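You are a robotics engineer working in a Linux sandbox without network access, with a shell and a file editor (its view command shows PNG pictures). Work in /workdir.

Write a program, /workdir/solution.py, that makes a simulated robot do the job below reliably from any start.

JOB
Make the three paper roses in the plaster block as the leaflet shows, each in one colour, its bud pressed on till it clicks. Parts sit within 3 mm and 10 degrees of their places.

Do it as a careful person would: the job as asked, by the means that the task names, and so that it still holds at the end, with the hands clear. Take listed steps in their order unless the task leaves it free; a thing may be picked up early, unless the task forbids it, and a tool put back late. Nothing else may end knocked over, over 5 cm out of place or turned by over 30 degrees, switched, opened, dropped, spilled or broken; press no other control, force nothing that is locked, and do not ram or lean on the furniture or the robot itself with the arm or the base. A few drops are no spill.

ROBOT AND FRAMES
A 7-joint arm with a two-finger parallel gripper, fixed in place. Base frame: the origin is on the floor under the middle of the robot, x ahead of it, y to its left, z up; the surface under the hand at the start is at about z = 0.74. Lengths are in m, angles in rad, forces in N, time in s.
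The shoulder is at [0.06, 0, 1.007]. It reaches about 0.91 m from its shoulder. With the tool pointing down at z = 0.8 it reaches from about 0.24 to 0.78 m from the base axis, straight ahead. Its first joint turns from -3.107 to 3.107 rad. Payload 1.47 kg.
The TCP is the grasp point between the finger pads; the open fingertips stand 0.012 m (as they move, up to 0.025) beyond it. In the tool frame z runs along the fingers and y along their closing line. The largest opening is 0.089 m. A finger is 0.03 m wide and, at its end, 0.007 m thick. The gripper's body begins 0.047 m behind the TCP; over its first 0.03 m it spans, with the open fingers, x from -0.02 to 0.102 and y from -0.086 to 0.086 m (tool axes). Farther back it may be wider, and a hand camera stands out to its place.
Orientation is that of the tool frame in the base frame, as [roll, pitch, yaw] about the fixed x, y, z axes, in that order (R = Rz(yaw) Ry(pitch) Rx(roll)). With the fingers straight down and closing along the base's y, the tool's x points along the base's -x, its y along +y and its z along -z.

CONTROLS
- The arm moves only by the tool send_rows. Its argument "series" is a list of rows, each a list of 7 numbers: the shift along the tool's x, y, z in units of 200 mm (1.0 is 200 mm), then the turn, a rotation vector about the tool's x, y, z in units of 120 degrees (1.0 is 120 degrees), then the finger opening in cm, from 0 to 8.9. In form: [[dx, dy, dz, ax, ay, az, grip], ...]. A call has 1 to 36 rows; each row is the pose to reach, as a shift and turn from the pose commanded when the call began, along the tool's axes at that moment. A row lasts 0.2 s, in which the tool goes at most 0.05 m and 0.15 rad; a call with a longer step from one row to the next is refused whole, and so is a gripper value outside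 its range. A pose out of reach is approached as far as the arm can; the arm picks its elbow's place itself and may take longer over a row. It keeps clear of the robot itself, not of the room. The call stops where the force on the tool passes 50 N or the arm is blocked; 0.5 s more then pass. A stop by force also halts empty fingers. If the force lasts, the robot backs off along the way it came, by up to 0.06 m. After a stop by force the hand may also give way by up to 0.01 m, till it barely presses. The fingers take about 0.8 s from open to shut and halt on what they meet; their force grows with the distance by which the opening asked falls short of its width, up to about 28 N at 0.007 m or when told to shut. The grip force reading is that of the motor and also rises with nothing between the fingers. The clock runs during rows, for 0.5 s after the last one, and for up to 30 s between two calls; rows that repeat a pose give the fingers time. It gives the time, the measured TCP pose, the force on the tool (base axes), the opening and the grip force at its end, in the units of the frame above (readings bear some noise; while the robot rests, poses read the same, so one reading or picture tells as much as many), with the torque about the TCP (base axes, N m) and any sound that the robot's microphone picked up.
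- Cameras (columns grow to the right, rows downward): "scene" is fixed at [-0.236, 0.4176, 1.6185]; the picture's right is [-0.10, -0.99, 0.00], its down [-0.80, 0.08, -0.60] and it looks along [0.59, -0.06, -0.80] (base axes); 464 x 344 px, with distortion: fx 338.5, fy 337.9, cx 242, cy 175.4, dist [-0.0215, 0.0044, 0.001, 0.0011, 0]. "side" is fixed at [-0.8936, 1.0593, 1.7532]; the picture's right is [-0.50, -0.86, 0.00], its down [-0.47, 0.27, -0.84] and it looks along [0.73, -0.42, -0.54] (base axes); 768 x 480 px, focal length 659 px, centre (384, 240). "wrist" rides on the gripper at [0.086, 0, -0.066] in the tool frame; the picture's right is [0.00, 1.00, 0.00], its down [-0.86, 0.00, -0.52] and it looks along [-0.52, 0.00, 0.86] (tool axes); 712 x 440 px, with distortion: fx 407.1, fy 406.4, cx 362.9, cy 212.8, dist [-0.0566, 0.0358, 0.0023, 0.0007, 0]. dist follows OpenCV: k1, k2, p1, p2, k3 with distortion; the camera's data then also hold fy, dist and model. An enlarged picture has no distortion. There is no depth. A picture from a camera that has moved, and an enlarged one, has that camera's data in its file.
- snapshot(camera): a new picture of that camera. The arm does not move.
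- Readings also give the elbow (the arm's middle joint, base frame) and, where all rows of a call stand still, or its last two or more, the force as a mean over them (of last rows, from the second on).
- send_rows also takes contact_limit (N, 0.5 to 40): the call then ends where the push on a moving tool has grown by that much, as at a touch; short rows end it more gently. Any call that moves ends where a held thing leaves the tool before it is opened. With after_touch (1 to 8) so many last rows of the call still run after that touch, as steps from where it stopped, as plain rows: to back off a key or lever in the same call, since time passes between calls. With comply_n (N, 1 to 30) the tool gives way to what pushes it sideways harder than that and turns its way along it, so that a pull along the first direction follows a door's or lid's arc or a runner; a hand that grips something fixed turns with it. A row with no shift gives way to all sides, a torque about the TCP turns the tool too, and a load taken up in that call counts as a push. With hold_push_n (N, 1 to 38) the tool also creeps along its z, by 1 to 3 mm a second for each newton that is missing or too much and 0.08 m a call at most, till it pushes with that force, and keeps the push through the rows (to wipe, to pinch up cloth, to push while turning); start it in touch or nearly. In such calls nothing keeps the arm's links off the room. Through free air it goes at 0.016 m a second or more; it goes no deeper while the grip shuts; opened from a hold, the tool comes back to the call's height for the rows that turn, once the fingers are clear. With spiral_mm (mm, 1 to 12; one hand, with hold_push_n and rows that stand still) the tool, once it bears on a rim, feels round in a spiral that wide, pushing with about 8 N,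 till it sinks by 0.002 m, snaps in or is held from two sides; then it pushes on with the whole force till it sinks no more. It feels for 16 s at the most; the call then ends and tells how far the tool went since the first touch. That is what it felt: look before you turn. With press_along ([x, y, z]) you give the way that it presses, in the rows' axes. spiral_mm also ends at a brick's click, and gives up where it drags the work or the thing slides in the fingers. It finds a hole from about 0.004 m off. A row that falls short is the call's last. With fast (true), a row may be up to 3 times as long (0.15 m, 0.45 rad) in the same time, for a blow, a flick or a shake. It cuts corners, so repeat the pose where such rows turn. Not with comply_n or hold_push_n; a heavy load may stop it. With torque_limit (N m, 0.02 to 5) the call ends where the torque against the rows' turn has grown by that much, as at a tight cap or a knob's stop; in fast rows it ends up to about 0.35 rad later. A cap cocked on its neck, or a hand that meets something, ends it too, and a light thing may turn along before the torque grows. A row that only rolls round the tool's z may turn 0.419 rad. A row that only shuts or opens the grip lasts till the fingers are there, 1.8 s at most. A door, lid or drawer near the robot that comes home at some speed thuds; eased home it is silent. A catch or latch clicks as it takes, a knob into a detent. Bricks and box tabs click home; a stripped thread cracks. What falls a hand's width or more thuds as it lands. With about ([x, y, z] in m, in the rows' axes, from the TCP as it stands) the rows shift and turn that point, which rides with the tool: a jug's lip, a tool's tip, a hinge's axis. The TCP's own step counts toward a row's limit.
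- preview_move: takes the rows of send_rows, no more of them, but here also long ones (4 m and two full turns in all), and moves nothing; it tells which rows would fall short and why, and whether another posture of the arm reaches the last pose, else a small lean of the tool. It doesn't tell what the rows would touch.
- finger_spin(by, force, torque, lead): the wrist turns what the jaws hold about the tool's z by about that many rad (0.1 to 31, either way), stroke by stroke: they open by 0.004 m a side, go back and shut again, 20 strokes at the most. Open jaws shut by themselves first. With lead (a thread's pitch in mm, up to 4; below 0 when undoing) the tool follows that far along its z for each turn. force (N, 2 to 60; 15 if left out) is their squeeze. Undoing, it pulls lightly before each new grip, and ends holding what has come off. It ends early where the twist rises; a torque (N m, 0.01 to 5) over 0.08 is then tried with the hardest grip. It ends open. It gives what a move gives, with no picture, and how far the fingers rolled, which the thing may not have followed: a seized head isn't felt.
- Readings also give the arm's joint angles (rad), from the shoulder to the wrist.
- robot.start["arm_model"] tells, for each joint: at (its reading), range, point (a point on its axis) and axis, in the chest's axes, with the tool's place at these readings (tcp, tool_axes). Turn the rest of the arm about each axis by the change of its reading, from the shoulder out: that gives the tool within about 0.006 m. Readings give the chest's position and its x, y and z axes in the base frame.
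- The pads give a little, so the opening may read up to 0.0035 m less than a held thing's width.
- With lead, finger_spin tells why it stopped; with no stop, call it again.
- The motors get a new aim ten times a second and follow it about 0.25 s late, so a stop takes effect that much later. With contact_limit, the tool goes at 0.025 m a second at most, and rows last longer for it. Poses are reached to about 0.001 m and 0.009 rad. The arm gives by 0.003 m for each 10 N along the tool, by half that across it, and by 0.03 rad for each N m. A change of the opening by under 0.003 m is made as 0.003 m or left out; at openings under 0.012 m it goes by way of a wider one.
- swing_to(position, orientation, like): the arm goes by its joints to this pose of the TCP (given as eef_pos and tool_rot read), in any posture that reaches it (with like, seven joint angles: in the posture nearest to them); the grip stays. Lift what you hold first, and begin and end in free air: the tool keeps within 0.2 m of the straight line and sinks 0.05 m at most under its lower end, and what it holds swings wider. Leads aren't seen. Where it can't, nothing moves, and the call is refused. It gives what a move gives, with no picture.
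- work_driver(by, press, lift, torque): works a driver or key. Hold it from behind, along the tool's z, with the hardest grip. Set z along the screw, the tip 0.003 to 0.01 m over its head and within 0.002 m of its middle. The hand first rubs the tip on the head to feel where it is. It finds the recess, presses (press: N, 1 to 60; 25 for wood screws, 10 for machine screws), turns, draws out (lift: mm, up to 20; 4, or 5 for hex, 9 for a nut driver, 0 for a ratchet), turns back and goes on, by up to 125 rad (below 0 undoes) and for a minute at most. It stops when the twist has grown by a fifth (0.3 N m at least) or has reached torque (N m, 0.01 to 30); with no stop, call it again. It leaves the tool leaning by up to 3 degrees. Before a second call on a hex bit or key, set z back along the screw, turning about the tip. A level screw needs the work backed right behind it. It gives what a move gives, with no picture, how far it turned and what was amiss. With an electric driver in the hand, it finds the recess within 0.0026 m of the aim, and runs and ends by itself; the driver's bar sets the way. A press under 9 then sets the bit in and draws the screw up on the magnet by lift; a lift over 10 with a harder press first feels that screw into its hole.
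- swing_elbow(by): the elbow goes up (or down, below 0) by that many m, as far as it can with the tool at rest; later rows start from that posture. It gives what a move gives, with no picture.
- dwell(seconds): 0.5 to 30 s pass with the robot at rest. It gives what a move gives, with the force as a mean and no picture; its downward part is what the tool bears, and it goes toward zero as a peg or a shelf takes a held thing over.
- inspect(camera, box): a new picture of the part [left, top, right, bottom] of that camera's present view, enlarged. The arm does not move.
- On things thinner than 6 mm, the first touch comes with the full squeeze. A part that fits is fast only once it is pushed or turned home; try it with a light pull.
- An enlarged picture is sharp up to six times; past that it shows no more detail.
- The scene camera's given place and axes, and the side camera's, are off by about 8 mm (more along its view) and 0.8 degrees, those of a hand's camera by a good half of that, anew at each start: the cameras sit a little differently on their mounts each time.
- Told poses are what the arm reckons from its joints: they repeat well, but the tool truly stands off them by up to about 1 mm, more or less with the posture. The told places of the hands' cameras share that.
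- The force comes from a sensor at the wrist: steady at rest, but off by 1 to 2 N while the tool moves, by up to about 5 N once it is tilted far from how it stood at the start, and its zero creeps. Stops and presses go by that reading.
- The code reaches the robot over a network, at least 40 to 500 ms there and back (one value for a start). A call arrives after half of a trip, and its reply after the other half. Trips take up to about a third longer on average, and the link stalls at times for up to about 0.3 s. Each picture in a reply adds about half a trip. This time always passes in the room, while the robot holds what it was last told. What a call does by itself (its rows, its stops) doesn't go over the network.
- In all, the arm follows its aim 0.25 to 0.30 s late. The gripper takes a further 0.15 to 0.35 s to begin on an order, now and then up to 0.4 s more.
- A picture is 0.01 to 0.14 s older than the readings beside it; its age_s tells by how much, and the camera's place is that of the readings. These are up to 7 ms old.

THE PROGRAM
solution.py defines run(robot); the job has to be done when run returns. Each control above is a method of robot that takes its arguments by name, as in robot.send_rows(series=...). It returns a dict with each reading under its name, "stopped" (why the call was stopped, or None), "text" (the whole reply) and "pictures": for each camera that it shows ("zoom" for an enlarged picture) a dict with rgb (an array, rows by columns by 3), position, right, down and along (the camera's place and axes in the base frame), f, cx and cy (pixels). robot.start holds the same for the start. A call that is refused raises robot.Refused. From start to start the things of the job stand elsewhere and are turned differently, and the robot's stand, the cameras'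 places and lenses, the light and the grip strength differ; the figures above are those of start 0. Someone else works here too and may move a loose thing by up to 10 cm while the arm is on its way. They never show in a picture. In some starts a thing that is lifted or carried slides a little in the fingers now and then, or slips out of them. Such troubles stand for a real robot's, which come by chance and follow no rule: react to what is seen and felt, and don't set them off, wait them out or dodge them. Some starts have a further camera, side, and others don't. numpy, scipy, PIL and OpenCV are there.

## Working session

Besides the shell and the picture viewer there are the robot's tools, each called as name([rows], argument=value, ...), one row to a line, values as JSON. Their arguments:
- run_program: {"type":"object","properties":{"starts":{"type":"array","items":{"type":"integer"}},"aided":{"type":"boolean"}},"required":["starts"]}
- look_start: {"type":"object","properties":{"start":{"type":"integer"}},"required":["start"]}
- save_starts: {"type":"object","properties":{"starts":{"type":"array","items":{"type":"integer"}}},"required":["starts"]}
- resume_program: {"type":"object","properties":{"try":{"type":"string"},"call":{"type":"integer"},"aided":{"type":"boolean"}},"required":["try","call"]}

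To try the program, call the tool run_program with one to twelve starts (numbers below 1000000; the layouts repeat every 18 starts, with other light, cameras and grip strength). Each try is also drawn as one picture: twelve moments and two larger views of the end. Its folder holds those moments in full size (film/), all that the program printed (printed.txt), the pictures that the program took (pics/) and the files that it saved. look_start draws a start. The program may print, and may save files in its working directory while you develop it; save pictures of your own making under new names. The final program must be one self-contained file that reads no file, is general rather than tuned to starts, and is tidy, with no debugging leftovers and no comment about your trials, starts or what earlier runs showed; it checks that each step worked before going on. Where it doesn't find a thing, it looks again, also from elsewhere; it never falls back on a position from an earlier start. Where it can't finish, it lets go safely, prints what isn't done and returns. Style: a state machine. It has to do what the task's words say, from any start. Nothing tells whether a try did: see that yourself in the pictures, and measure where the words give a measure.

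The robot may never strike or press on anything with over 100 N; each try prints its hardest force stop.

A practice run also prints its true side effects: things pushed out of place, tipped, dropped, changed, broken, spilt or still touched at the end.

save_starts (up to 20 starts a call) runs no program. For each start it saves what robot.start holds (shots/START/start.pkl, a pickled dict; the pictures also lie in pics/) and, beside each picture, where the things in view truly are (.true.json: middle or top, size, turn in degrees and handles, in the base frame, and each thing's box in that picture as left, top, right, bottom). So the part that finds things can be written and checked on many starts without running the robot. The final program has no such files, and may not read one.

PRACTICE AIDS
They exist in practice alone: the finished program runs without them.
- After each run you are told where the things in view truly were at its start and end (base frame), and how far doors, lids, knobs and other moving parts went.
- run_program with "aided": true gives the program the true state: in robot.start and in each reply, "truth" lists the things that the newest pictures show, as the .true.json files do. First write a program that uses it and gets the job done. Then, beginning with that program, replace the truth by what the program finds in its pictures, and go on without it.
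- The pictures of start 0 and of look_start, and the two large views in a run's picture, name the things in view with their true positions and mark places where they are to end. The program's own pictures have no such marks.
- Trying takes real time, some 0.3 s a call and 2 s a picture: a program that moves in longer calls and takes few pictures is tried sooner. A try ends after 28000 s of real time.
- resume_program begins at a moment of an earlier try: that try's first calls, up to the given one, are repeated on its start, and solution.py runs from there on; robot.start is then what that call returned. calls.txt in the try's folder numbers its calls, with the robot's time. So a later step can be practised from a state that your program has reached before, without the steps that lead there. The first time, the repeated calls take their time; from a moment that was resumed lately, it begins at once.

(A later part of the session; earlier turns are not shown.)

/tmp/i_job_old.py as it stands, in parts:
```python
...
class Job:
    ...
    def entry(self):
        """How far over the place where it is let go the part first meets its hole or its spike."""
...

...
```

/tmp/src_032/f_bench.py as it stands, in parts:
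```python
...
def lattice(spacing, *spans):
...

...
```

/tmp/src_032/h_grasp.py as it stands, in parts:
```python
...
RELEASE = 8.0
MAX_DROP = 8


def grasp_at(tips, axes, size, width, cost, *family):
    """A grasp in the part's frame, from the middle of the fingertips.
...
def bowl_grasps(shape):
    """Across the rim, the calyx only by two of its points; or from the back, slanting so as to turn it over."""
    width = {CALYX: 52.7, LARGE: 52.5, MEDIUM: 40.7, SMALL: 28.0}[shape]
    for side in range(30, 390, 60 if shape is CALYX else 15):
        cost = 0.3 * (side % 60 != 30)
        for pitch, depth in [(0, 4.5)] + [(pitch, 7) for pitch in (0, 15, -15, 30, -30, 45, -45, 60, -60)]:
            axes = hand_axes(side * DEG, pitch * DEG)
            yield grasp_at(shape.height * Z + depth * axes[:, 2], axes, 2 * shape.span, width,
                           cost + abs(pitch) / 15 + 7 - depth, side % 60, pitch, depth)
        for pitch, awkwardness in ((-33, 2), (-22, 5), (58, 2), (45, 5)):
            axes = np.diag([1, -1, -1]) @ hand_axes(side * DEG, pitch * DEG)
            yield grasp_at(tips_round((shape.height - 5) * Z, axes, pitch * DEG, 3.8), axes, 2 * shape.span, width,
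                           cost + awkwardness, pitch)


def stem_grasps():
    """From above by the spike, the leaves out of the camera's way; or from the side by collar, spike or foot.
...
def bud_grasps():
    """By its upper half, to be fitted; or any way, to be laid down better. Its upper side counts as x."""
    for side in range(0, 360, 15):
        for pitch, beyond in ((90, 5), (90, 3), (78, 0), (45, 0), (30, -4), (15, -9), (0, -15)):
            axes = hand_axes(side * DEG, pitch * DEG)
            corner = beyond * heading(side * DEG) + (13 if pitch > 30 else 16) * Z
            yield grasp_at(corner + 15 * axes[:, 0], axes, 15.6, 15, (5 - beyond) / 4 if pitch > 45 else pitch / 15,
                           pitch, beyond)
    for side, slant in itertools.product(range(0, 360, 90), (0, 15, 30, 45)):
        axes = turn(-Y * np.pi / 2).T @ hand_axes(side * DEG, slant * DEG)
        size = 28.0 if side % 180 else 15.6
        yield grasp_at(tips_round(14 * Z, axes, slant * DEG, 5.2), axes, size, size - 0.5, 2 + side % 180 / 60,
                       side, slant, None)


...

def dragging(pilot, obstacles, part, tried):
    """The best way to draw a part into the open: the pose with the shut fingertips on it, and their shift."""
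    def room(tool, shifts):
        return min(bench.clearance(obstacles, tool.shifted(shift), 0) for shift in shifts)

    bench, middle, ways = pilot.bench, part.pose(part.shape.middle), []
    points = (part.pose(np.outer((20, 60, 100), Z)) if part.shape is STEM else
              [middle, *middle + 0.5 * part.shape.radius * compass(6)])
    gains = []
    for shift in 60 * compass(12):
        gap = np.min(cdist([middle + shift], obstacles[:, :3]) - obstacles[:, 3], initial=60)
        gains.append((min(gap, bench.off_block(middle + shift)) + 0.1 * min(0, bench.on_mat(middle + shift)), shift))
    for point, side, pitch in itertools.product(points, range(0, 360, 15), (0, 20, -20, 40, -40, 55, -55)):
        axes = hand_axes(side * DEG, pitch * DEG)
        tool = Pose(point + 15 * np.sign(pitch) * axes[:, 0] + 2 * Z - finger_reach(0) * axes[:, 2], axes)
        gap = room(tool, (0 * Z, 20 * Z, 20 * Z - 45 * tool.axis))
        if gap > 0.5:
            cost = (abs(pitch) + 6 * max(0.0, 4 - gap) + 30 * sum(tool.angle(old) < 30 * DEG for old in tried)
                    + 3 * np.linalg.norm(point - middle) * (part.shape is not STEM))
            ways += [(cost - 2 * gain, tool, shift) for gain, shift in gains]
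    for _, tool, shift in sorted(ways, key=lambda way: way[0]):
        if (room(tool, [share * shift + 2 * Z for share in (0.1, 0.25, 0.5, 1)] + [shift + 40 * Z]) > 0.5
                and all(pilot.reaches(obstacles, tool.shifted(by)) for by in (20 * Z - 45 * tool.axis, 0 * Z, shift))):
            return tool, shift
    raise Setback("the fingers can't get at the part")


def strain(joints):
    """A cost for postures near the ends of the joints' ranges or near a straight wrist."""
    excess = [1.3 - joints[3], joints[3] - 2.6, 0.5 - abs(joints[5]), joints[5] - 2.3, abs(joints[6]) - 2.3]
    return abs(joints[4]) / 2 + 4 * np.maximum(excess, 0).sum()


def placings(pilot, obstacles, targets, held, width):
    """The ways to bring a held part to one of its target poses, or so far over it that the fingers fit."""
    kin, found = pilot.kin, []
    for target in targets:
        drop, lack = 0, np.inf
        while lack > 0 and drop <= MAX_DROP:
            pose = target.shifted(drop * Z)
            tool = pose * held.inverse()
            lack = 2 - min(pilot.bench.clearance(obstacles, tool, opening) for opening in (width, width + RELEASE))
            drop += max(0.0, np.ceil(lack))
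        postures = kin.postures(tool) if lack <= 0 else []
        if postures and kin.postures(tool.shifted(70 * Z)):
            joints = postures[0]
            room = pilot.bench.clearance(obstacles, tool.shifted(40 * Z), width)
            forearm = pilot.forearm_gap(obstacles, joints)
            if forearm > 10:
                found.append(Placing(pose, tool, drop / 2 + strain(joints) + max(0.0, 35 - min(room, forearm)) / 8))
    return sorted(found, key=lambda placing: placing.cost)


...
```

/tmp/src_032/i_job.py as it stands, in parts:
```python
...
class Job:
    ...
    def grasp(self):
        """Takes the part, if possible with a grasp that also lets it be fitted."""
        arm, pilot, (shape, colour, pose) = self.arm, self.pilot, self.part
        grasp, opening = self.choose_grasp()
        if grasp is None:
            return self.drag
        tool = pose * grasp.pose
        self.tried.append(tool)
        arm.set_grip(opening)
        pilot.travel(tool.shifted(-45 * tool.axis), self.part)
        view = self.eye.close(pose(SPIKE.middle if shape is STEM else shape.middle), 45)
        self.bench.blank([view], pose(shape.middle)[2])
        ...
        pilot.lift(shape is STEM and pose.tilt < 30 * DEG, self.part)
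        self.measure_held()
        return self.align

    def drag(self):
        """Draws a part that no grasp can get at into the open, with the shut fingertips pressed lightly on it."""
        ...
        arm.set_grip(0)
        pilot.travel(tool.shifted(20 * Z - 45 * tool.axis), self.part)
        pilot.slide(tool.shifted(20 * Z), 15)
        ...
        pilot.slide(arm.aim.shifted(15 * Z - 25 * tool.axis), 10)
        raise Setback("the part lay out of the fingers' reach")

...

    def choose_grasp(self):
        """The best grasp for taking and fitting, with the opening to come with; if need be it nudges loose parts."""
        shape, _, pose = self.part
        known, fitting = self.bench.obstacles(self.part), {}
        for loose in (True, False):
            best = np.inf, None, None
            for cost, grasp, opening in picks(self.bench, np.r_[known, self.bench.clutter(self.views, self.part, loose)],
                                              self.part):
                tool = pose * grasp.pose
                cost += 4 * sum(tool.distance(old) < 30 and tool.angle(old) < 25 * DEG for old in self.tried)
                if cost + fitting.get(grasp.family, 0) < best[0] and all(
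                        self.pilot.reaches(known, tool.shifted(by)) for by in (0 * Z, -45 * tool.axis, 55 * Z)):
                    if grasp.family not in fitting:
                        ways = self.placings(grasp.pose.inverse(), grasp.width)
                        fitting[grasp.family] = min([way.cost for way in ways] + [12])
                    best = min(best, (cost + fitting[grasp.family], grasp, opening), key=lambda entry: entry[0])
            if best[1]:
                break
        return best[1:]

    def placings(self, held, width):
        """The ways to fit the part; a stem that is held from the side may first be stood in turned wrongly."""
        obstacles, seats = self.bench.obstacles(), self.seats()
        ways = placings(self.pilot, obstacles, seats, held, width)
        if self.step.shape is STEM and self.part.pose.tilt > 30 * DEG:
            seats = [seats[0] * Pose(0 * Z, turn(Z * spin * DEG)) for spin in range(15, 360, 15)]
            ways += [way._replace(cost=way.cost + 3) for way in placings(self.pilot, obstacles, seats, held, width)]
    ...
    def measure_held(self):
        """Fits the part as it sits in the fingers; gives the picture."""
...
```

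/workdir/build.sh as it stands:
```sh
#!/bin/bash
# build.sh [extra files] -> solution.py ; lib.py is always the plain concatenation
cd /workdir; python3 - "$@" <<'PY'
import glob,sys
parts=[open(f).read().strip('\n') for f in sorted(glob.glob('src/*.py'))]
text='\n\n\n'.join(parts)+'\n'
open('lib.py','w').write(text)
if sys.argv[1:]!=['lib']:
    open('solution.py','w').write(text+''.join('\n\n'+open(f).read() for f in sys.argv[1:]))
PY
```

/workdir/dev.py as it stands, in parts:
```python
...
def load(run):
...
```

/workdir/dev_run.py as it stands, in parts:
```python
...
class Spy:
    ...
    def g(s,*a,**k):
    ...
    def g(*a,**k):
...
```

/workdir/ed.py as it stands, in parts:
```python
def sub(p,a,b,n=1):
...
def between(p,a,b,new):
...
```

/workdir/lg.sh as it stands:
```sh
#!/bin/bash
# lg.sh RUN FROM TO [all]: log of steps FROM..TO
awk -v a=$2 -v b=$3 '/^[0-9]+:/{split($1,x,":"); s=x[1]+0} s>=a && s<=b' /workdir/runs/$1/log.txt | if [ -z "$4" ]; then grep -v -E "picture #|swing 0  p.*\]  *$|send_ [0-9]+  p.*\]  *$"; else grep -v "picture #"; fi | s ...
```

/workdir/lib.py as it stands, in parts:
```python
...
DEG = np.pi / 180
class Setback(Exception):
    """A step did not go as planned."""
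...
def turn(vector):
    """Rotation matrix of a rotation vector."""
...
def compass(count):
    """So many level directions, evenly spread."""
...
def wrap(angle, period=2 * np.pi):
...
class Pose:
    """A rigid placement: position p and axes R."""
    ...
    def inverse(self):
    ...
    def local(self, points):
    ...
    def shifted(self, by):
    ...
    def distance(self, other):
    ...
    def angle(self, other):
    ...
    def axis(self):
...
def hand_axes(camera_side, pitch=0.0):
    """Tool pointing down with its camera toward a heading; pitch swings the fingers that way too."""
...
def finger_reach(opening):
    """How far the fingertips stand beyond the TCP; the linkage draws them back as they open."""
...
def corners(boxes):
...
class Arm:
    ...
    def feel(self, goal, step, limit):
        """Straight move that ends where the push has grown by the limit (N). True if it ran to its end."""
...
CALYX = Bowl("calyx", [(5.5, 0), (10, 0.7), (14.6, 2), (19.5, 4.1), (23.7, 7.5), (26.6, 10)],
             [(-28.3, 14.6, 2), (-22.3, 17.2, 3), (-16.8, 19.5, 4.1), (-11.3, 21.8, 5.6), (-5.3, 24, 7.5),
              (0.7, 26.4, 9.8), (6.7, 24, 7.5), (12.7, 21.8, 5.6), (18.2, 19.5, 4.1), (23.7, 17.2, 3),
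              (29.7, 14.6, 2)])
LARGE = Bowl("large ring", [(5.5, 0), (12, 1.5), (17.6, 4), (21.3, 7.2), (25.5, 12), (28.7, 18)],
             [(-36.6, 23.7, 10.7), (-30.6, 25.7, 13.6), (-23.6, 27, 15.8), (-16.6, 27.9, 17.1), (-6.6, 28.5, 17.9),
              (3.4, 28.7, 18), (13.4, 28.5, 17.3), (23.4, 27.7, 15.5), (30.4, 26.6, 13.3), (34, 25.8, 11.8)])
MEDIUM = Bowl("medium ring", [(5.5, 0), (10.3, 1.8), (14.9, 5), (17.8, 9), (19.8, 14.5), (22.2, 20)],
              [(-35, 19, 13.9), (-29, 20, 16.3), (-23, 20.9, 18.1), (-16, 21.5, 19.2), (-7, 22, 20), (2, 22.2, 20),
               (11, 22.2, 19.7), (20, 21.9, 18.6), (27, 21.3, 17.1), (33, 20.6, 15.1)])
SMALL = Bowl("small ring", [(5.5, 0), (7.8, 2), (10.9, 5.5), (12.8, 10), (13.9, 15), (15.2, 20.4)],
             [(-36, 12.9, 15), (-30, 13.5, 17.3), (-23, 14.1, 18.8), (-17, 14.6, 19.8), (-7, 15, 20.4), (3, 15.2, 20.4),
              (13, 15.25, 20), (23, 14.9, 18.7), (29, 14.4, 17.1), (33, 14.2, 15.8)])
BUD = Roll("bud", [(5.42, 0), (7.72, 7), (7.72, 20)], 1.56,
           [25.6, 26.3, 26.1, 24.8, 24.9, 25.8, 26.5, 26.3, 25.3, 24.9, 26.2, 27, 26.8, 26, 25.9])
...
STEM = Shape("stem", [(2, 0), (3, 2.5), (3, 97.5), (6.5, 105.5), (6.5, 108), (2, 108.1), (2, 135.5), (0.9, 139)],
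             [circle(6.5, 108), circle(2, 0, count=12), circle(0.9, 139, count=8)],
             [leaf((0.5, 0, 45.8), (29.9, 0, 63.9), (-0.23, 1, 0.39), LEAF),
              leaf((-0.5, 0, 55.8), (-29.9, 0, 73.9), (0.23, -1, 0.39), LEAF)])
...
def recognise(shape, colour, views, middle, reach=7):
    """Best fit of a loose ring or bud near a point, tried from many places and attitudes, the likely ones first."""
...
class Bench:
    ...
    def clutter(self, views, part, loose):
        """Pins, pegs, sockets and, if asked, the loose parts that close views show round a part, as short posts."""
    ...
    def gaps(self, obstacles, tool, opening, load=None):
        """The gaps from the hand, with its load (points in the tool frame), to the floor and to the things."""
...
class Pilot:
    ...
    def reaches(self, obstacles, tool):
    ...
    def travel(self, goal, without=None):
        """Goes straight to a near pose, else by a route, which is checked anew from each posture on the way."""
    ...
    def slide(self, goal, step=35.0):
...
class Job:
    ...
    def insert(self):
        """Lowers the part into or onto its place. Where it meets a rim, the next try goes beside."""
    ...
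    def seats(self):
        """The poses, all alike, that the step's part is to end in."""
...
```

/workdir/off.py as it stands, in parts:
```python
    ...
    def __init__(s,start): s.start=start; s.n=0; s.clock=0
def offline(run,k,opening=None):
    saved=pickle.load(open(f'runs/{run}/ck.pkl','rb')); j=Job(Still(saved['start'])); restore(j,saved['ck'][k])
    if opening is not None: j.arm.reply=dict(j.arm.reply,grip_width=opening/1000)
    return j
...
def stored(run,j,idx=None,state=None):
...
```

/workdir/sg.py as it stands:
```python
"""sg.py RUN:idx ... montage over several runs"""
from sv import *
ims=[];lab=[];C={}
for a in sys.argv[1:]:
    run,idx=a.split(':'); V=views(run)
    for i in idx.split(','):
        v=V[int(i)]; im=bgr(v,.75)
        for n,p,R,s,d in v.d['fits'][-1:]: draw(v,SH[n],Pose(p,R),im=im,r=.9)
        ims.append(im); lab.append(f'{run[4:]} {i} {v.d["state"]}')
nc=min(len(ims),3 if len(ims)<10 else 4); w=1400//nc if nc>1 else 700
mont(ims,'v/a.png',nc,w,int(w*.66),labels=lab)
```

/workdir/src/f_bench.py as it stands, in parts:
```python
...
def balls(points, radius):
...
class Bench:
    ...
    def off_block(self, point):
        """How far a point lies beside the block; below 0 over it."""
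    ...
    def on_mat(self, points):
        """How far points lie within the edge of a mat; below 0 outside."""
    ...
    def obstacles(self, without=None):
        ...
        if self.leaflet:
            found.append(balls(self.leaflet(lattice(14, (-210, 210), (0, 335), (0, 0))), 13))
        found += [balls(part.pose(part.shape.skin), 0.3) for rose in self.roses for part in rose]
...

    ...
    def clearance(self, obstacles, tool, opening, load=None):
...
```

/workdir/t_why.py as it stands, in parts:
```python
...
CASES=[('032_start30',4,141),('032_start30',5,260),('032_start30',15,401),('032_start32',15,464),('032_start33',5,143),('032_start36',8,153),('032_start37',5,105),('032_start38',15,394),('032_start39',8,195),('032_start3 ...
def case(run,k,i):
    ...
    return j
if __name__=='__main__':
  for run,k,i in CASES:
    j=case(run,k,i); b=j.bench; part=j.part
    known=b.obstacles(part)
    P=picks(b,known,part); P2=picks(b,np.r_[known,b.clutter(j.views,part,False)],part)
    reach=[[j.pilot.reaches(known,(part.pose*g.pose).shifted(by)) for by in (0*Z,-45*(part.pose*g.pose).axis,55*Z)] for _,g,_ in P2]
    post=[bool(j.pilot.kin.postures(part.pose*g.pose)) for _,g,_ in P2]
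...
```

```bash
cd /workdir && sed -i "s/def offline(run,k,opening=None):/def offline(run,k,opening=None):  # steps from k on/; s/restore(j,saved\['ck'\]\[k\])/restore(j,saved['ck'][k]); j.steps=STEPS[k:]/" off.py && python3 t_why.py
```

```text
032_start30 4 calyx local [-50.27  24.73   0.05] onmat -133 picks 0 0 postures 0 reach 0 floor ok 12 of 60 best gap -8.3 best floor -99.0
032_start30 5 calyx local [-54.17  52.34 -48.79] onmat -153 picks 0 0 postures 0 reach 0 floor ok 2 of 56 best gap -5.0 best floor -3.9
032_start30 15 bud local [-167.68  -53.69  -40.66] onmat -7 picks 1 1 postures 0 reach 0 floor ok 10 of 55 best gap 14.3 best floor 4.1
032_start32 15 bud local [-129.91   76.31  -41.65] onmat -85 picks 0 0 postures 0 reach 0 floor ok 11 of 55 best gap -13.8 best floor -99.0
032_start33 5 calyx local [ 87.14 -21.38   1.71] onmat -57 picks 0 0 postures 0 reach 0 floor ok 35 of 56 best gap -1.4 best floor -1.9
032_start36 8 large ring local [173.46 -20.9  -48.45] onmat -100 picks 0 0 postures 0 reach 0 floor ok 98 of 240 best gap -5.3 best floor -99.0
032_start37 5 calyx local [-80.12 -74.49 -49.52] onmat -71 picks 0 0 postures 0 reach 0 floor ok 4 of 60 best gap -16.3 best floor -0.6
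032_start38 15 bud local [  7.75  57.42 -42.4 ] onmat -72 picks 0 0 postures 0 reach 0 floor ok 6 of 55 best gap -7.5 best floor -3.5
032_start39 8 large ring local [57.28 -0.98 14.28] onmat -104 picks 0 0 postures 0 reach 0 floor ok 1 of 71 best gap -10.4 best floor -99.0
032_start39 16 bud local [-39.01  38.71 -42.28] onmat -92 picks 0 0 postures 0 reach 0 floor ok 2 of 55 best gap -3.6 best floor -1.7
032_start34 11 medium ring local [109.    60.22 -49.09] onmat -30 picks 14 13 postures 13 reach 12 floor ok 49 of 240 best gap 22.1 best floor 8.8
032_start31 5 calyx local [ 54.93 -56.56 -40.4 ] onmat -114 picks 1 1 postures 1 reach 1 floor ok 1 of 24 best gap 10.9 best floor 0.4
```

```bash
cd /workdir && ./lg.sh 032_start34 11 11 all | grep -E -A7 "choose_grasp" | grep -E "choose|contact|SETB" | cut -c1-210 | tail -12; ./lg.sh 032_start31 5 5 all | grep -E -A12 "choose_grasp" | grep -E "choose|contact|SETB|w [0-9.]+/[1-9]" | cut -c1-200 | tail -22
```

```text
 choose_grasp (1.6s) cost 2.3 open 56 in part: [ 6.09 -6.09 34.91] tilt 150.0 spin 135.0 tool [489.69 133.07 773.87] tilt 150.1 spin 138.5
 995 send_ 9 {'contact_limit': 4} p [497.4 126. 792.9] w 56.4/0 F [-0.5 -0.2 -0.5] STOP 4 
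 choose_grasp (1.6s) cost 2.3 open 56 in part: [ 8.61 -0. 34.91] tilt 150.0 spin 180.0 tool [491.88 139.3 773.96] tilt 150.1 spin -176.1
 1042 send_ 9 {'contact_limit': 4} p [498. 139.3 785.4] w 56.8/0 F [-0.4 0.4 0. ] STOP 7 
 choose_grasp (1.6s) cost 3.3 open 56 in part: [ 8.61 -8.61 32.18] tilt 135.0 spin -45.0 tool [492.34 130.83 771.38] tilt 135.1 spin -41.5
 1088 send_ 9 {'contact_limit': 4} p [504.6 118.3 790. ] w 56.8/0 F [-0.4 -0.4 0.2] STOP 3 
SETBACK 11:grasp medium ring call 1088: the fingers met something on the way to the part
 choose_grasp (1.6s) cost 2.3 open 56 in part: [ 6.09 -6.09 34.91] tilt 150.0 spin 135.0 tool [489.74 133.18 774.02] tilt 150.1 spin 138.7
 1134 send_ 9 {'contact_limit': 4} p [497.9 125.9 792.7] w 56.8/0 F [-0.9 -0.1 0. ] STOP 4 
 choose_grasp (1.6s) cost 3.3 open 56 in part: [11.76 -3.15 32.18] tilt 135.0 spin -15.0 tool [494.94 136.69 771.51] tilt 135.1 spin -10.9
 1180 send_ 9 {'contact_limit': 4} p [506.4 135. 784.6] w 56.4/0 F [-0.5 0.3 -0.5] STOP 5 
SETBACK 11:grasp medium ring call 1180: the fingers met something on the way to the part
 665 send_ 2 p [471.1 -86.1 768. ] w 45.4/5 F [-2. -1.1 5.3] STOP 2: the held thing left the tool; the commanded pose is now the measured one 
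SETBACK 5:grasp calyx call 666: the fingers did not close on the part
 choose_grasp (0.1s) cost 2.0 open 65 in part: [ 9.29 -5.36 -15.93] tilt 58.0 spin 150.0 tool [471.97 -84.49 764.86] tilt 122.1 spin -115.6
 711 send_ 9 {'contact_limit': 4} p [472. -83.8 765.1] w 64.8/0 F [-0.8 -1.2 -1.5] 
 712 send_ 2 p [472.2 -85. 767.4] w 46.4/7 F [-2. -0.9 4. ] 
SETBACK 5:grasp calyx call 714: the part has slipped out
 choose_grasp (0.1s) cost 2.0 open 65 in part: [ 9.29 -5.36 -15.93] tilt 58.0 spin 150.0 tool [472.93 -84.58 764.84] tilt 122.1 spin -115.8
 766 send_ 9 {'contact_limit': 4} p [473.4 -83.6 765.4] w 64.8/0 F [-0.8 -1.1 -1. ] 
 767 send_ 2 p [473.6 -83.8 765.9] w 49.7/5 F [-0.8 -1.8 2.2] STOP 2: the held thing left the tool; the commanded pose is now the measured one 
 768 send_ 2 p [473.6 -84. 768.2] w 44.3/6 F [-1.7 -1.4 4.7] 
 769 send_ 2 p [473.6 -84.1 767.8] w 45.7/8 F [-2.3 -1.3 5.4] STOP 2: the held thing left the tool; the commanded pose is now the measured one 
SETBACK 5:grasp calyx call 770: STOP 4: the held thing left the tool; the commanded pose is now the measured one
 choose_grasp (0.1s) cost 2.0 open 65 in part: [ 9.29 5.36 -15.93] tilt 58.0 spin -150.0 tool [473.43 -85.15 764.87] tilt 122.2 spin -116.2
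 821 send_ 9 {'contact_limit': 4} p [472.8 -85. 764.7] w 64.4/0 F [-0.4 -1.4 -1.3] 
 822 send_ 2 p [472.1 -85.2 766.7] w 49.7/15 F [-2.8 -0.9 4.1] 
 823 send_ 2 p [472.2 -85.3 766.7] w 49.7/16 F [-2.7 -1.1 3.9] 
SETBACK 5:grasp calyx call 824: STOP 4: the held thing left the tool; the commanded pose is now the measured one
 choose_grasp (0.1s) cost 2.0 open 65 in part: [ 9.29 -5.36 -15.93] tilt 58.0 spin 150.0 tool [474.95 -85.97 764.89] tilt 122.1 spin -118.3
 876 send_ 9 {'contact_limit': 4} p [474.6 -86. 764.6] w 64.4/0 F [-0.3 -1.2 -0.9] 
 879 send_ 2 p [475.4 -87. 770.5] w 38.9/4 F [-1.2 -1.5 3.6] 
SETBACK 5:grasp calyx call 879: the fingers did not close on the part
 880 send_ 6 p [474.8 -86.6 787. ] w 41.8/1 F [-0.3 -1.3 -1.1] STOP 3: the held thing left the tool; the commanded pose is now the measured one 
```

```bash
cd /workdir && python3 - <<'EOF'
from ed import *
sub('src/h_grasp.py','''    width = {CALYX: 52.7, LARGE: 52.5, MEDIUM: 40.7, SMALL: 28.0}[shape]
''','''    width = WIDTHS[shape]
''')
sub('src/h_grasp.py','''MAX_DROP = 8
''','''MAX_DROP = 8
WIDTHS = {CALYX: 52.7, LARGE: 52.5, MEDIUM: 40.7, SMALL: 28.0}
''')
between('src/h_grasp.py','''    for side, slant in itertools.product(range(0, 360, 90)''','def dragging','''

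def makeshift_grasps(shape):
    """Any way to get a ring or bud between the pads, if only by their corners. These serve just to move it."""
    lines = []
    for side in range(0, 360, 15):
        if shape is BUD and side % 90 != 45:
            skew = abs(wrap(side, 90)) * DEG
            width, length = (15, 27) if abs(wrap(side, 180)) < 45 else (27.5, 15.6)
            lines += [(height * Z, turn(Y * np.pi / 2) @ hand_axes(side * DEG), width + length * np.sin(skew), width,
                       skew / (10 * DEG) + (width > 20)) for height in ((11, 17) if width < 20 else (13.5,))]
        elif shape is not BUD and (shape is not CALYX or side % 60):
            lines.append(((shape.height - 1) * Z, hand_axes(side * DEG), 2 * shape.span, WIDTHS[shape],
                          (side % 60 != 30) * (3 if shape is CALYX else 0.3)))
    for (point, axes, size, width, cost), pitch in itertools.product(lines, range(0, 360, 10)):
        axes = axes @ turn(Y * pitch * DEG)
        for inset, depth, risk in ((0, 5, 0), (7, 5, 1), (-7, 5, 1), (0, 2.5, 2), (11, 3.5, 3), (-11, 3.5, 3)):
            yield grasp_at(point + inset * axes[:, 0] + depth * axes[:, 2], axes, size, width, cost + risk)


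GRASPS = {STEM: list(stem_grasps()), BUD: list(bud_grasps()), **{shape: list(bowl_grasps(shape)) for shape in WIDTHS}}


def picks(bench, obstacles, part, grasps):
    """The free ones of a part's grasps, each with its cost and the opening to come with, the best first."""
    def tightness(tool, back, opening):
        floor, gap = bench.gaps(obstacles, tool.shifted(-back * tool.axis), opening)
        return max(0.0, 4 - gap) + max(0.0, 1 - floor / 4) if floor > 0.2 and gap > 0.5 else np.inf

    obstacles = obstacles[np.linalg.norm(obstacles[:, :3] - part.pose.p, axis=1) < 420]
    lying = part.shape in (STEM, BUD) and part.pose.tilt > 30 * DEG
    upward = Pose(0 * Z, turn(Z * np.arctan2(part.pose.R[2, 1], part.pose.R[2, 0]) * lying))
    found = []
    for grasp in grasps:
        grasp = grasp._replace(pose=upward * grasp.pose)
        tool = part.pose * grasp.pose
        slant = np.pi - tool.tilt
        shut = tightness(tool, 0, grasp.width) if slant < (65 if grasp.family else 82) * DEG else np.inf
        if shut < np.inf:
            cost, opening = min((max(shut, *(tightness(tool, back, opening) for back in (0, 20, 45))) + narrow, opening)
                                for narrow, opening in enumerate(grasp.size + np.array([12, 7])))
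            if cost < np.inf:
                found.append((grasp.cost + cost + slant / (30 * DEG), grasp, opening))
    return sorted(found, key=lambda pick: pick[0])


''')
sub('src/h_grasp.py','''"""By its upper half, to be fitted; or any way, to be laid down better. Its upper side counts as x."""''','''"""By its upper half, so that it can be fitted. Where it lies, its upper side counts as x."""''')
between('src/i_job.py','    def choose_grasp','    def placings','''    def choose_grasp(self):
        """The best grasp for taking and fitting, with the opening to come with; None if there is none left.

        If need be, it is one that only moves the part, or one that nudges loose parts.
        """
        shape, _, pose = self.part
        known, fitting = self.bench.obstacles(self.part), {(): 12}
        for loose, makeshift in itertools.product((True, False), (False,) if shape is STEM else (False, True)):
            obstacles = np.r_[known, self.bench.clutter(self.views, self.part, loose)]
            best = np.inf, None, None
            for cost, grasp, opening in picks(self.bench, obstacles, self.part,
                                              makeshift_grasps(shape) if makeshift else GRASPS[shape]):
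                tool = pose * grasp.pose
                repeats = sum(tool.distance(old) < 30 and tool.angle(old) < 25 * DEG for old in self.tried)
                cost += 4 * repeats
                if repeats < 4 and cost + fitting.get(grasp.family, 0) < best[0] and all(
                        self.pilot.reaches(known, tool.shifted(by)) for by in (0 * Z, -45 * tool.axis, 55 * Z)):
                    if grasp.family not in fitting:
                        ways = self.placings(grasp.pose.inverse(), grasp.width)
                        fitting[grasp.family] = min([way.cost for way in ways] + [12])
                    best = min(best, (cost + fitting[grasp.family], grasp, opening), key=lambda entry: entry[0])
            if best[1]:
                break
        return best[1:]

''')
sub('src/i_job.py','''        self.measure_held()
        return self.align

    def drag''','''        if not grasp.family:
            return self.set_down
        self.measure_held()
        return self.align

    def drag''')
between('t_why.py',"if __name__",None,'''if __name__=='__main__':
  for run,k,i in CASES:
    j=case(run,k,i); b=j.bench; part=j.part
    t=time.time(); g,o=j.choose_grasp(); tool=g and part.pose*g.pose
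    print(run,k,part.shape.name,'local',np.int32(b.block.local(part.pose.p)),'t %.1f'%(time.time()-t),g and f'cost {g.cost:.1f} fam {g.family} open {o:.0f} axis {tool.axis@b.block.R} x {tool.R[:,0]@b.block.R}')
''')
EOF
python3 t_why.py
```

```text
032_start30 4 calyx local [-50  24   0] t 0.6 cost 6.0 fam () open 65 axis [-0.06 -0.16 -0.99] x [ 0.34  0.93 -0.17]
032_start30 5 calyx local [-54  52 -48] t 1.2 cost 5.0 fam () open 65 axis [-0.08 -0.32 -0.94] x [ 0.15  0.93 -0.33]
032_start30 15 bud local [-167  -53  -40] t 1.1 cost 1.0 fam () open 27 axis [ 0.16  0.1  -0.98] x [-0.84 -0.52 -0.19]
032_start32 15 bud local [-129   76  -41] t 2.0 None
032_start33 5 calyx local [ 87 -21   1] t 0.6 cost 1.0 fam () open 65 axis [-0.01  0.44 -0.9 ] x [ 0.42 -0.81 -0.4 ]
032_start36 8 large ring local [173 -20 -48] t 1.6 None
032_start37 5 calyx local [-80 -74 -49] t 0.6 cost 0.0 fam () open 65 axis [-0.    0.17 -0.99] x [ 0.03 -0.99 -0.17]
032_start38 15 bud local [  7  57 -42] t 1.3 cost 3.0 fam () open 40 axis [-0.02 -0.34 -0.94] x [ 0.04  0.94 -0.34]
032_start39 8 large ring local [57  0 14] t 1.9 None
032_start39 16 bud local [-39  38 -42] t 1.2 cost 5.0 fam () open 40 axis [ 0.06 -0.3  -0.95] x [-0.11  0.94 -0.31]
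032_start34 11 medium ring local [108  60 -49] t 0.9 cost 3.3 fam () open 56 axis [-0.12 -0.32 -0.94] x [ 0.32  0.89 -0.34]
032_start31 5 calyx local [ 54 -56 -40] t 0.0 cost 2.0 fam (58,) open 65 axis [-0.21  0.82 -0.53] x [-0.13  0.51  0.85]
```

```bash
cd /workdir && cat > /tmp/t2.py <<'EOF'
import sys; sys.path.insert(0,'/workdir')
from t_why import *
for run,k,i in (CASES[3],CASES[5],CASES[8]):
    j=case(run,k,i); b=j.bench; part=j.part
    print(run,k,'leaflet in block',b.block.local(b.leaflet.p),'part in leaflet',b.leaflet.local(part.pose(part.shape.middle)),'block',b.block.p)
    known=b.obstacles(part)
    for shrink in (0,4,8,12):
        o=known.copy(); o[o[:,3]==13,3]-=shrink
        P=picks(b,o,part,makeshift_grasps(part.shape))
        R=[p for p in P if all(j.pilot.reaches(o,(part.pose*p[1].pose).shifted(by)) for by in (0*Z,55*Z))]
        print(shrink,len(P),len(R),[ (round(c,1),((part.pose*g.pose).axis@b.block.R).round(2).tolist()) for c,g,_ in P[:2]])
EOF
python3 /tmp/t2.py; grep -h "fit leaflet\|leaflet" runs/032_start3[26]/log.txt | head -3; python3 - <<'EOF'
import json,glob
for f in sorted(glob.glob('/workdir/shots/*/pics/*scene*.true.json'))[:18]:
    for t in json.load(open(f)):
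        if 'leaf' in t['name'] and 'stem' not in t['name']: print(f.split('/')[3],{k:v for k,v in t.items() if k!='box'})
        
EOF
```

```text
032_start32 15 leaflet in block [-166.99    8.65  -44.76] part in leaflet [ 60.07 -15.71  33.31] block [433.76 -56.48 788.01]
0 0 0 []
4 0 0 []
8 0 0 []
12 1 1 [(np.float64(10.0), [-0.42, -0.64, -0.64])]
032_start36 8 leaflet in block [190.29   4.12 -44.85] part in leaflet [19.62 -6.73 22.59] block [427.85 411.67 789.09]
0 0 0 []
4 1 0 [(np.float64(2.3), [0.0, 0.0, -1.0])]
8 5 0 [(np.float64(2.0), [0.0, 0.0, -1.0]), (np.float64(2.3), [0.0, 0.0, -1.0])]
12 10 0 [(np.float64(0.3), [0.0, 0.0, -1.0]), (np.float64(2.3), [0.0, 0.0, -1.0])]
032_start39 8 leaflet in block [166.74  56.91 -44.51] part in leaflet [-17.94 -17.58 134.99] block [437.79 328.27 789.64]
0 0 0 []
4 0 0 []
8 0 0 []
12 0 0 []Traceback (most recent call last):
  File "<stdin>", line 4, in <module>
TypeError: string indices must be integers, not 'str'
```

```bash
cd /workdir && python3 - <<'EOF'
from ed import *
between('src/h_grasp.py','def dragging','def strain','''def dragging(pilot, obstacles, part, tried):
    """The best way to draw a part into the open: the pose with the shut fingertips on it, and their shift."""
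    def room(tool, shifts):
        return min(bench.clearance(obstacles, tool.shifted(shift), 0) for shift in shifts)

    def gain(shift):
        gap = np.min(cdist([middle + shift], obstacles[:, :3]) - obstacles[:, 3], initial=60)
        return min(gap, bench.off_block(middle + shift)) - 0.1 * abs(bench.on_mat(middle + shift) + 60)

    bench, skin, middle, ways = pilot.bench, part.pose(part.shape.skin), part.pose(part.shape.middle), []
    points = (part.pose(np.outer((20, 60, 100), Z)) if part.shape is STEM else
              [middle, *middle + 0.5 * part.shape.radius * compass(6)][:1 if part.shape is BUD else 7])
    gains = [(gain(shift), shift) for shift in (*70 * compass(16), *35 * compass(16))]
    slants = [0 * Z] + [angle * DEG * axis for angle in (15, 30, 45, 60) for axis in (X, -X, Y, -Y)]
    for point, side, slant in itertools.product(points, range(0, 360, 15), slants):
        axes = hand_axes(side * DEG) @ turn(slant)
        top = np.max(skin[cdist(skin[:, :2], [point[:2]])[:, 0] < 6, 2], initial=point[2])
        lowest = axes @ [*-np.sign(np.round(axes[2, :2], 3)) * (15, 7), finger_reach(0)]
        tool = Pose([*point[:2], top] - lowest, axes)
        gap = room(tool, (0 * Z, 22 * Z, 22 * Z - 45 * tool.axis))
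        if gap > 0.5:
            cost = (np.linalg.norm(slant) / DEG + 6 * max(0.0, 4 - gap)
                    + 30 * sum(tool.angle(old) < 30 * DEG and tool.distance(old) < 20 for old in tried)
                    + 3 * np.linalg.norm(point - middle) * (part.shape is not STEM))
            ways += [(cost - 2 * gain, tool, shift) for gain, shift in gains]
    unreached = set()
    for _, tool, shift in sorted(ways, key=lambda way: way[0]):
        if tool not in unreached and room(tool, [*np.outer((0.1, 0.25, 0.5, 1), shift), shift + 40 * Z]) > 0.5:
            if all(pilot.reaches(obstacles, tool.shifted(by)) for by in (22 * Z - 45 * tool.axis, 0 * Z, shift)):
                return tool, shift
            unreached.add(tool)
    raise Setback("the fingers can't get at the part")


''')
between('src/i_job.py','        pilot.travel(tool.shifted(20 * Z - 45 * tool.axis), self.part)','        raise Setback("the part lay out','''        pilot.travel(tool.shifted(22 * Z - 45 * tool.axis), self.part)
        pilot.slide(tool.shifted(22 * Z), 15)
        if not arm.feel(tool.shifted(-4 * Z), 1.5, 2.5):
            arm.feel(arm.aim.shifted(-1.3 * Z), 0.7, 7)
        arm.feel(arm.aim.shifted(shift), 4, 10)
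        pilot.slide(arm.aim.shifted(15 * Z - 25 * tool.axis), 10)
''')
sub('src/f_bench.py','balls(self.leaflet(lattice(14, (-210, 210), (0, 335), (0, 0))), 13)','balls(self.leaflet(lattice(14, (-210, 210), (0, 335), (0, 0))), 9)')
EOF
cat > /tmp/t2.py <<'EOF'
import sys; sys.path.insert(0,'/workdir')
from t_why import *
for run,k,i in CASES:
    j=case(run,k,i); b=j.bench; part=j.part; t=time.time()
    try:
        tool,shift=dragging(j.pilot,b.obstacles(part),part,[])
        print(run,k,'t %.1f'%(time.time()-t),'local',np.int32(b.block.local(part.pose.p)),'axis',tool.axis@b.block.R,'x',tool.R[:,0]@b.block.R,'shift',shift@b.block.R)
    except Setback as e: print(run,k,e)
EOF
python3 /tmp/t2.py; python3 sg.py 032_start31:$(grep -A30 "^10:verify" runs/032_start31/log.txt | grep -m1 -o "recognise.*#\[[0-9, ]*\]" | grep -o "[0-9]*, [0-9]*" | tr -d ' ') 032_start36:$(grep -A30 "^9:verify" runs/032_start36/log.txt | grep -m1 -o "recognise.*#\[[0-9, ]*\]" | grep -o "[0-9]*, [0-9]*" | tr -d ' ') 032_start32:$(grep -A30 "^7:verify" runs/032_start32/log.txt | grep -m1 -o "recognise.*#\[[0-9, ]*\]" | grep -o "[0-9]*, [0-9]*" | tr -d ' ')
```

```text
032_start30 4 t 2.6 local [-50  24   0] axis [-0.62 -0.33 -0.71] x [-0.47  0.88  0.  ] shift [11.65 69.02 -0.  ]
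032_start30 5 t 2.7 local [-54  52 -48] axis [-0.02 -0.5  -0.87] x [-1.    0.04  0.  ] shift [37.18 59.31 -0.  ]
032_start30 15 t 0.4 local [-167  -53  -40] axis [-0. -0. -1.] x [ 0.29  0.96 -0.  ] shift [-28.52 -20.29   0.  ]
032_start32 15 t 0.4 local [-129   76  -41] axis [-0.02 -0.26 -0.97] x [ 1.   -0.08  0.  ] shift [53.26 45.42 -0.  ]
032_start33 5 t 2.5 local [ 87 -21   1] axis [ 0.27  0.65 -0.71] x [0.27 0.65 0.71] shift [-17.9  -67.67  -0.  ]
032_start36 8 t 2.5 local [173 -20 -48] axis [-0.  0. -1.] x [-0.82 -0.58  0.  ] shift [-14.58 -31.82  -0.  ]
032_start37 5 t 2.7 local [-80 -74 -49] axis [-0.2   0.16 -0.97] x [-0.62 -0.79  0.  ] shift [ 55.05 -43.23   0.  ]
032_start38 15 t 0.6 local [  7  57 -42] axis [-0.02 -0.26 -0.97] x [-1.    0.07 -0.  ] shift [11.31 33.12  0.  ]
032_start39 8 t 3.1 local [57  0 14] axis [ 0.46  0.74 -0.5 ] x [ 0.85 -0.53 -0.  ] shift [  6.89 -69.66   0.  ]
032_start39 16 t 0.5 local [-39  38 -42] axis [-0.14 -0.48 -0.87] x [ 0.96 -0.29 -0.  ] shift [44.38 54.13 -0.  ]
032_start34 11 t 3.0 local [108  60 -49] axis [-0.46 -0.18 -0.87] x [-0.37  0.93 -0.  ] shift [-64.27  27.74   0.  ]
032_start31 5 t 2.7 local [ 54 -56 -40] axis [-0.32  0.39 -0.87] x [0.77 0.64 0.  ] shift [ -6.54 -69.69  -0.  ]
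```

View /workdir/v/a.png

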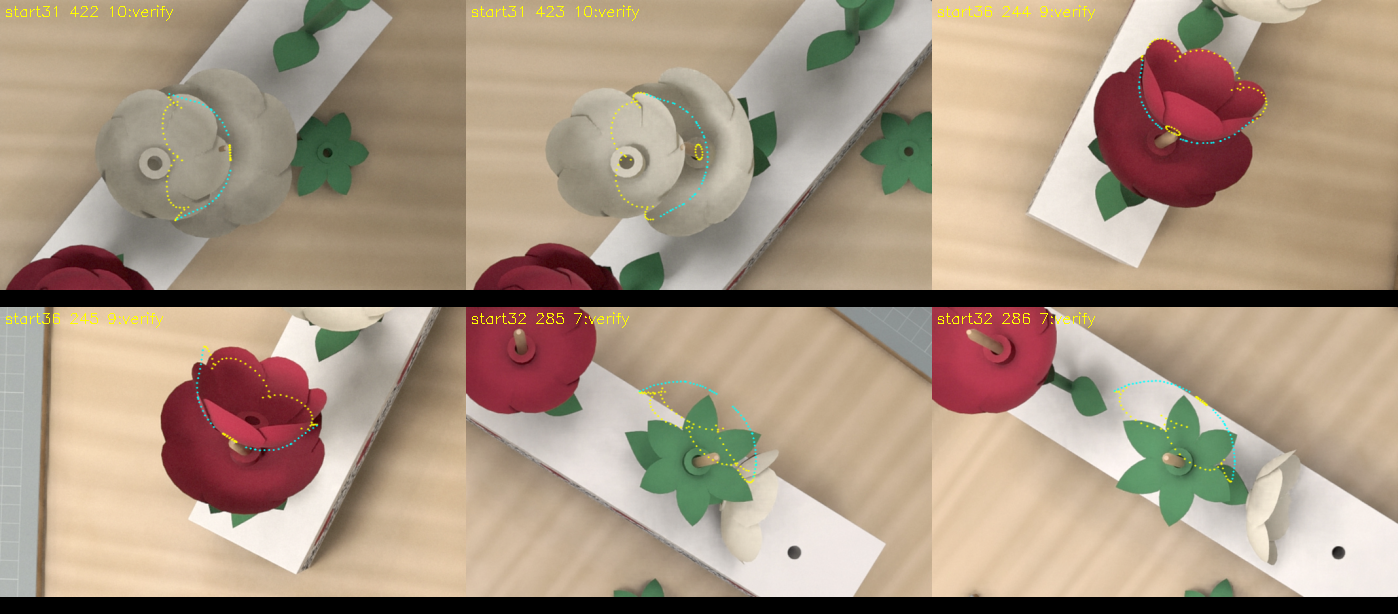

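```bash
cd /workdir && ./lg.sh 032_start32 7 7 | grep -E "^[0-9]+:(locate|verify)|recognise" | cut -c1-150 | tail -22; awk '/^7:survey/{f=1} f&&/spots/{print; n++} n>=2{exit}' runs/032_start32/log.txt | cut -c1-600; cat > /tmp/t3.py <<'EOF'
import sys; sys.path.insert(0,'/workdir')
from off import *
for run,k,i in (('032_start31',10,422),('032_start36',9,244)):
    j=offline(run,k); V=stored(run,j,idx=(i,i+1)); sh,co,_=j.step; seat=j.seats()[0]
    for side in compass(8):
        t=time.time(); r=recognise(sh,co,V,seat(sh.middle)+20*side+10*Z,0)
        print(run,side,'%.2f %.2f'%(r.support,r.detail),r.pose(sh.middle)-seat(sh.middle),'tilt %.0f t %.1f'%(r.pose.tilt/DEG,time.time()-t))
EOF
python3 /tmp/t3.py
```

```text
 recognise large ring #[308, 309] sup 0.22 det 0.68 n 234 [351.04 316.46 762.82] tilt 93.5 spin 38.1 
7:locate large ring 1 call 852 t 1627 real 2327
 recognise large ring #[325, 326] sup 0.32 det 0.69 n 271 [ 292.87 -366.4 744.57] tilt 20.1 spin -6.0 
 recognise large ring #[327, 328] sup 0.33 det 0.92 n 271 [ 388.14 -268.6 744.13] tilt 6.6 spin 29.3 
 recognise large ring #[331, 332] sup 0.34 det 0.45 n 191 [407.47 -48.21 796.19] tilt 103.8 spin 20.7 
 recognise large ring #[331, 332] sup 0.29 det 0.69 n 177 [413.31 -72.4 784.65] tilt 112.4 spin -1.4 
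7:verify large ring 1 call 873 t 1686 real 2422
 recognise large ring #[335, 336] sup 0.25 det 0.75 n 220 [428.13 -77.61 846.47] tilt 96.4 spin -20.1 
7:locate large ring 1 call 918 t 1784 real 2554
 recognise large ring #[352, 353] sup 0.15 det 0.40 n 254 [ 496.42 -808.38 740.16] tilt 100.7 spin 20.9 
 recognise large ring #[352, 353] sup 0.23 det 0.50 n 172 [ 602.27 -783.47 758.58] tilt 85.3 spin -32.5 
 recognise large ring #[356, 357] sup 0.34 det 0.64 n 281 [ 292.35 -366.01 743.65] tilt 22.8 spin 4.4 
7:locate large ring 1 call 976 t 1906 real 2721
 recognise large ring #[375, 376] sup 0.32 det 0.90 n 271 [ 387.87 -268.74 744.87] tilt 8.5 spin -13.4 
 recognise large ring #[377, 378] sup 0.24 det 0.66 n 228 [352.13 293.03 751.37] tilt 101.2 spin 31.5 
 recognise large ring #[379, 380] sup 0.33 det 0.66 n 281 [ 292.87 -365.89 745.76] tilt 23.0 spin 6.9 
7:verify large ring 1 call 1005 t 1992 real 2837
 recognise large ring #[383, 384] sup 0.25 det 0.70 n 246 [439.45 -81.13 870.48] tilt 95.6 spin -8.4 
7:locate large ring 1 call 1043 t 2067 real 2961
 recognise large ring #[404, 405] sup 0.33 det 0.67 n 171 [388.07 -46.34 786.37] tilt 68.9 spin -7.1 
 recognise large ring #[404, 405] sup 0.36 det 0.85 n 249 [408.63 -55.77 805.83] tilt 83.2 spin -6.9 
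 recognise large ring #[406, 407] sup 0.26 det 0.62 n 220 [363.76 309.39 754.27] tilt 105.6 spin 20.9 
   spots [(4, 513, 322, 30, 'S'), (4, 392, 16, 16, ''), (5, 536, -248, 20, ''), (5, 374, 374, 12, ''), (5, 468, -510, 8, ''), (6, 548, -762, 24, ''), (6, 294, -364, 21, ''), (6, 674, 664, 21, ''), (6, 580, -750, 14, ''), (6, 386, -268, 14, ''), (6, 704, 654, 11, ''), (6, 530, -792, 11, ''), (6, 358, 304, 10, ''), (6, 170, 578, 10, ''), (6, 602, -744, 6, ''), (6, 722, 648, 6, ''), (7, 400, -446, 25, ''), (7, 250, 320, 18, ''), (7, 264, -440, 14, ''), (7, 240, -340, 8, ''), (6, 392, -68, 11, '')]
   spots [(4, 513, 321, 30, 'S'), (4, 392, 14, 16, ''), (5, 536, -246, 19, ''), (5, 374, 374, 12, ''), (5, 464, -510, 8, ''), (6, 292, -366, 21, ''), (6, 388, -268, 14, ''), (6, 158, 544, 12, ''), (6, 358, 302, 9, ''), (6, 624, 650, 8, ''), (6, 170, 558, 8, ''), (7, 400, -446, 25, ''), (7, 250, 320, 18, ''), (7, 264, -440, 13, ''), (7, 242, -338, 8, '')]
032_start31 [1. 0. 0.] 0.26 0.51 [19.56 -1.48  2.29] tilt 113 t 1.4
032_start31 [0.71 0.71 0.  ] 0.38 0.62 [14.67 16.27 -7.02] tilt 120 t 1.5
032_start31 [0. 1. 0.] 0.95 0.96 [-3.87 26.26  5.44] tilt 8 t 0.4
032_start31 [-0.71  0.71  0.  ] 0.38 0.80 [-13.17  21.41  13.39] tilt 85 t 1.5
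032_start31 [-1.  0.  0.] 0.30 0.65 [-21.08  -2.43  14.48] tilt 95 t 1.5
032_start31 [-0.71 -0.71  0.  ] 0.28 0.62 [-12.17  -9.91  17.97] tilt 88 t 1.5
032_start31 [-0. -1.  0.] 0.33 0.62 [  3.2  -16.17   2.51] tilt 101 t 1.5
032_start31 [ 0.71 -0.71  0.  ] 0.26 0.50 [ 14.17 -12.76  14.02] tilt 99 t 1.6
032_start36 [1. 0. 0.] 0.37 0.77 [20.07 -0.22 14.06] tilt 92 t 1.6
032_start36 [0.71 0.71 0.  ] 0.89 0.84 [15.53  6.64  7.4 ] tilt 51 t 1.1
032_start36 [0. 1. 0.] 0.28 0.39 [ 4.67 18.38  7.61] tilt 122 t 1.5
032_start36 [-0.71  0.71  0.  ] 0.27 0.42 [-8.31 10.69  5.06] tilt 96 t 1.5
032_start36 [-1.  0.  0.] 0.19 0.25 [-19.51  -4.65  -3.08] tilt 94 t 1.6
032_start36 [-0.71 -0.71  0.  ] 0.19 0.41 [-11.81 -13.12  17.23] tilt 102 t 1.6
032_start36 [-0. -1.  0.] 0.36 0.62 [  1.73 -14.1   -2.33] tilt 96 t 1.5
032_start36 [ 0.71 -0.71  0.  ] 0.25 0.49 [17.46 -8.43 -8.83] tilt 94 t 1.6
```

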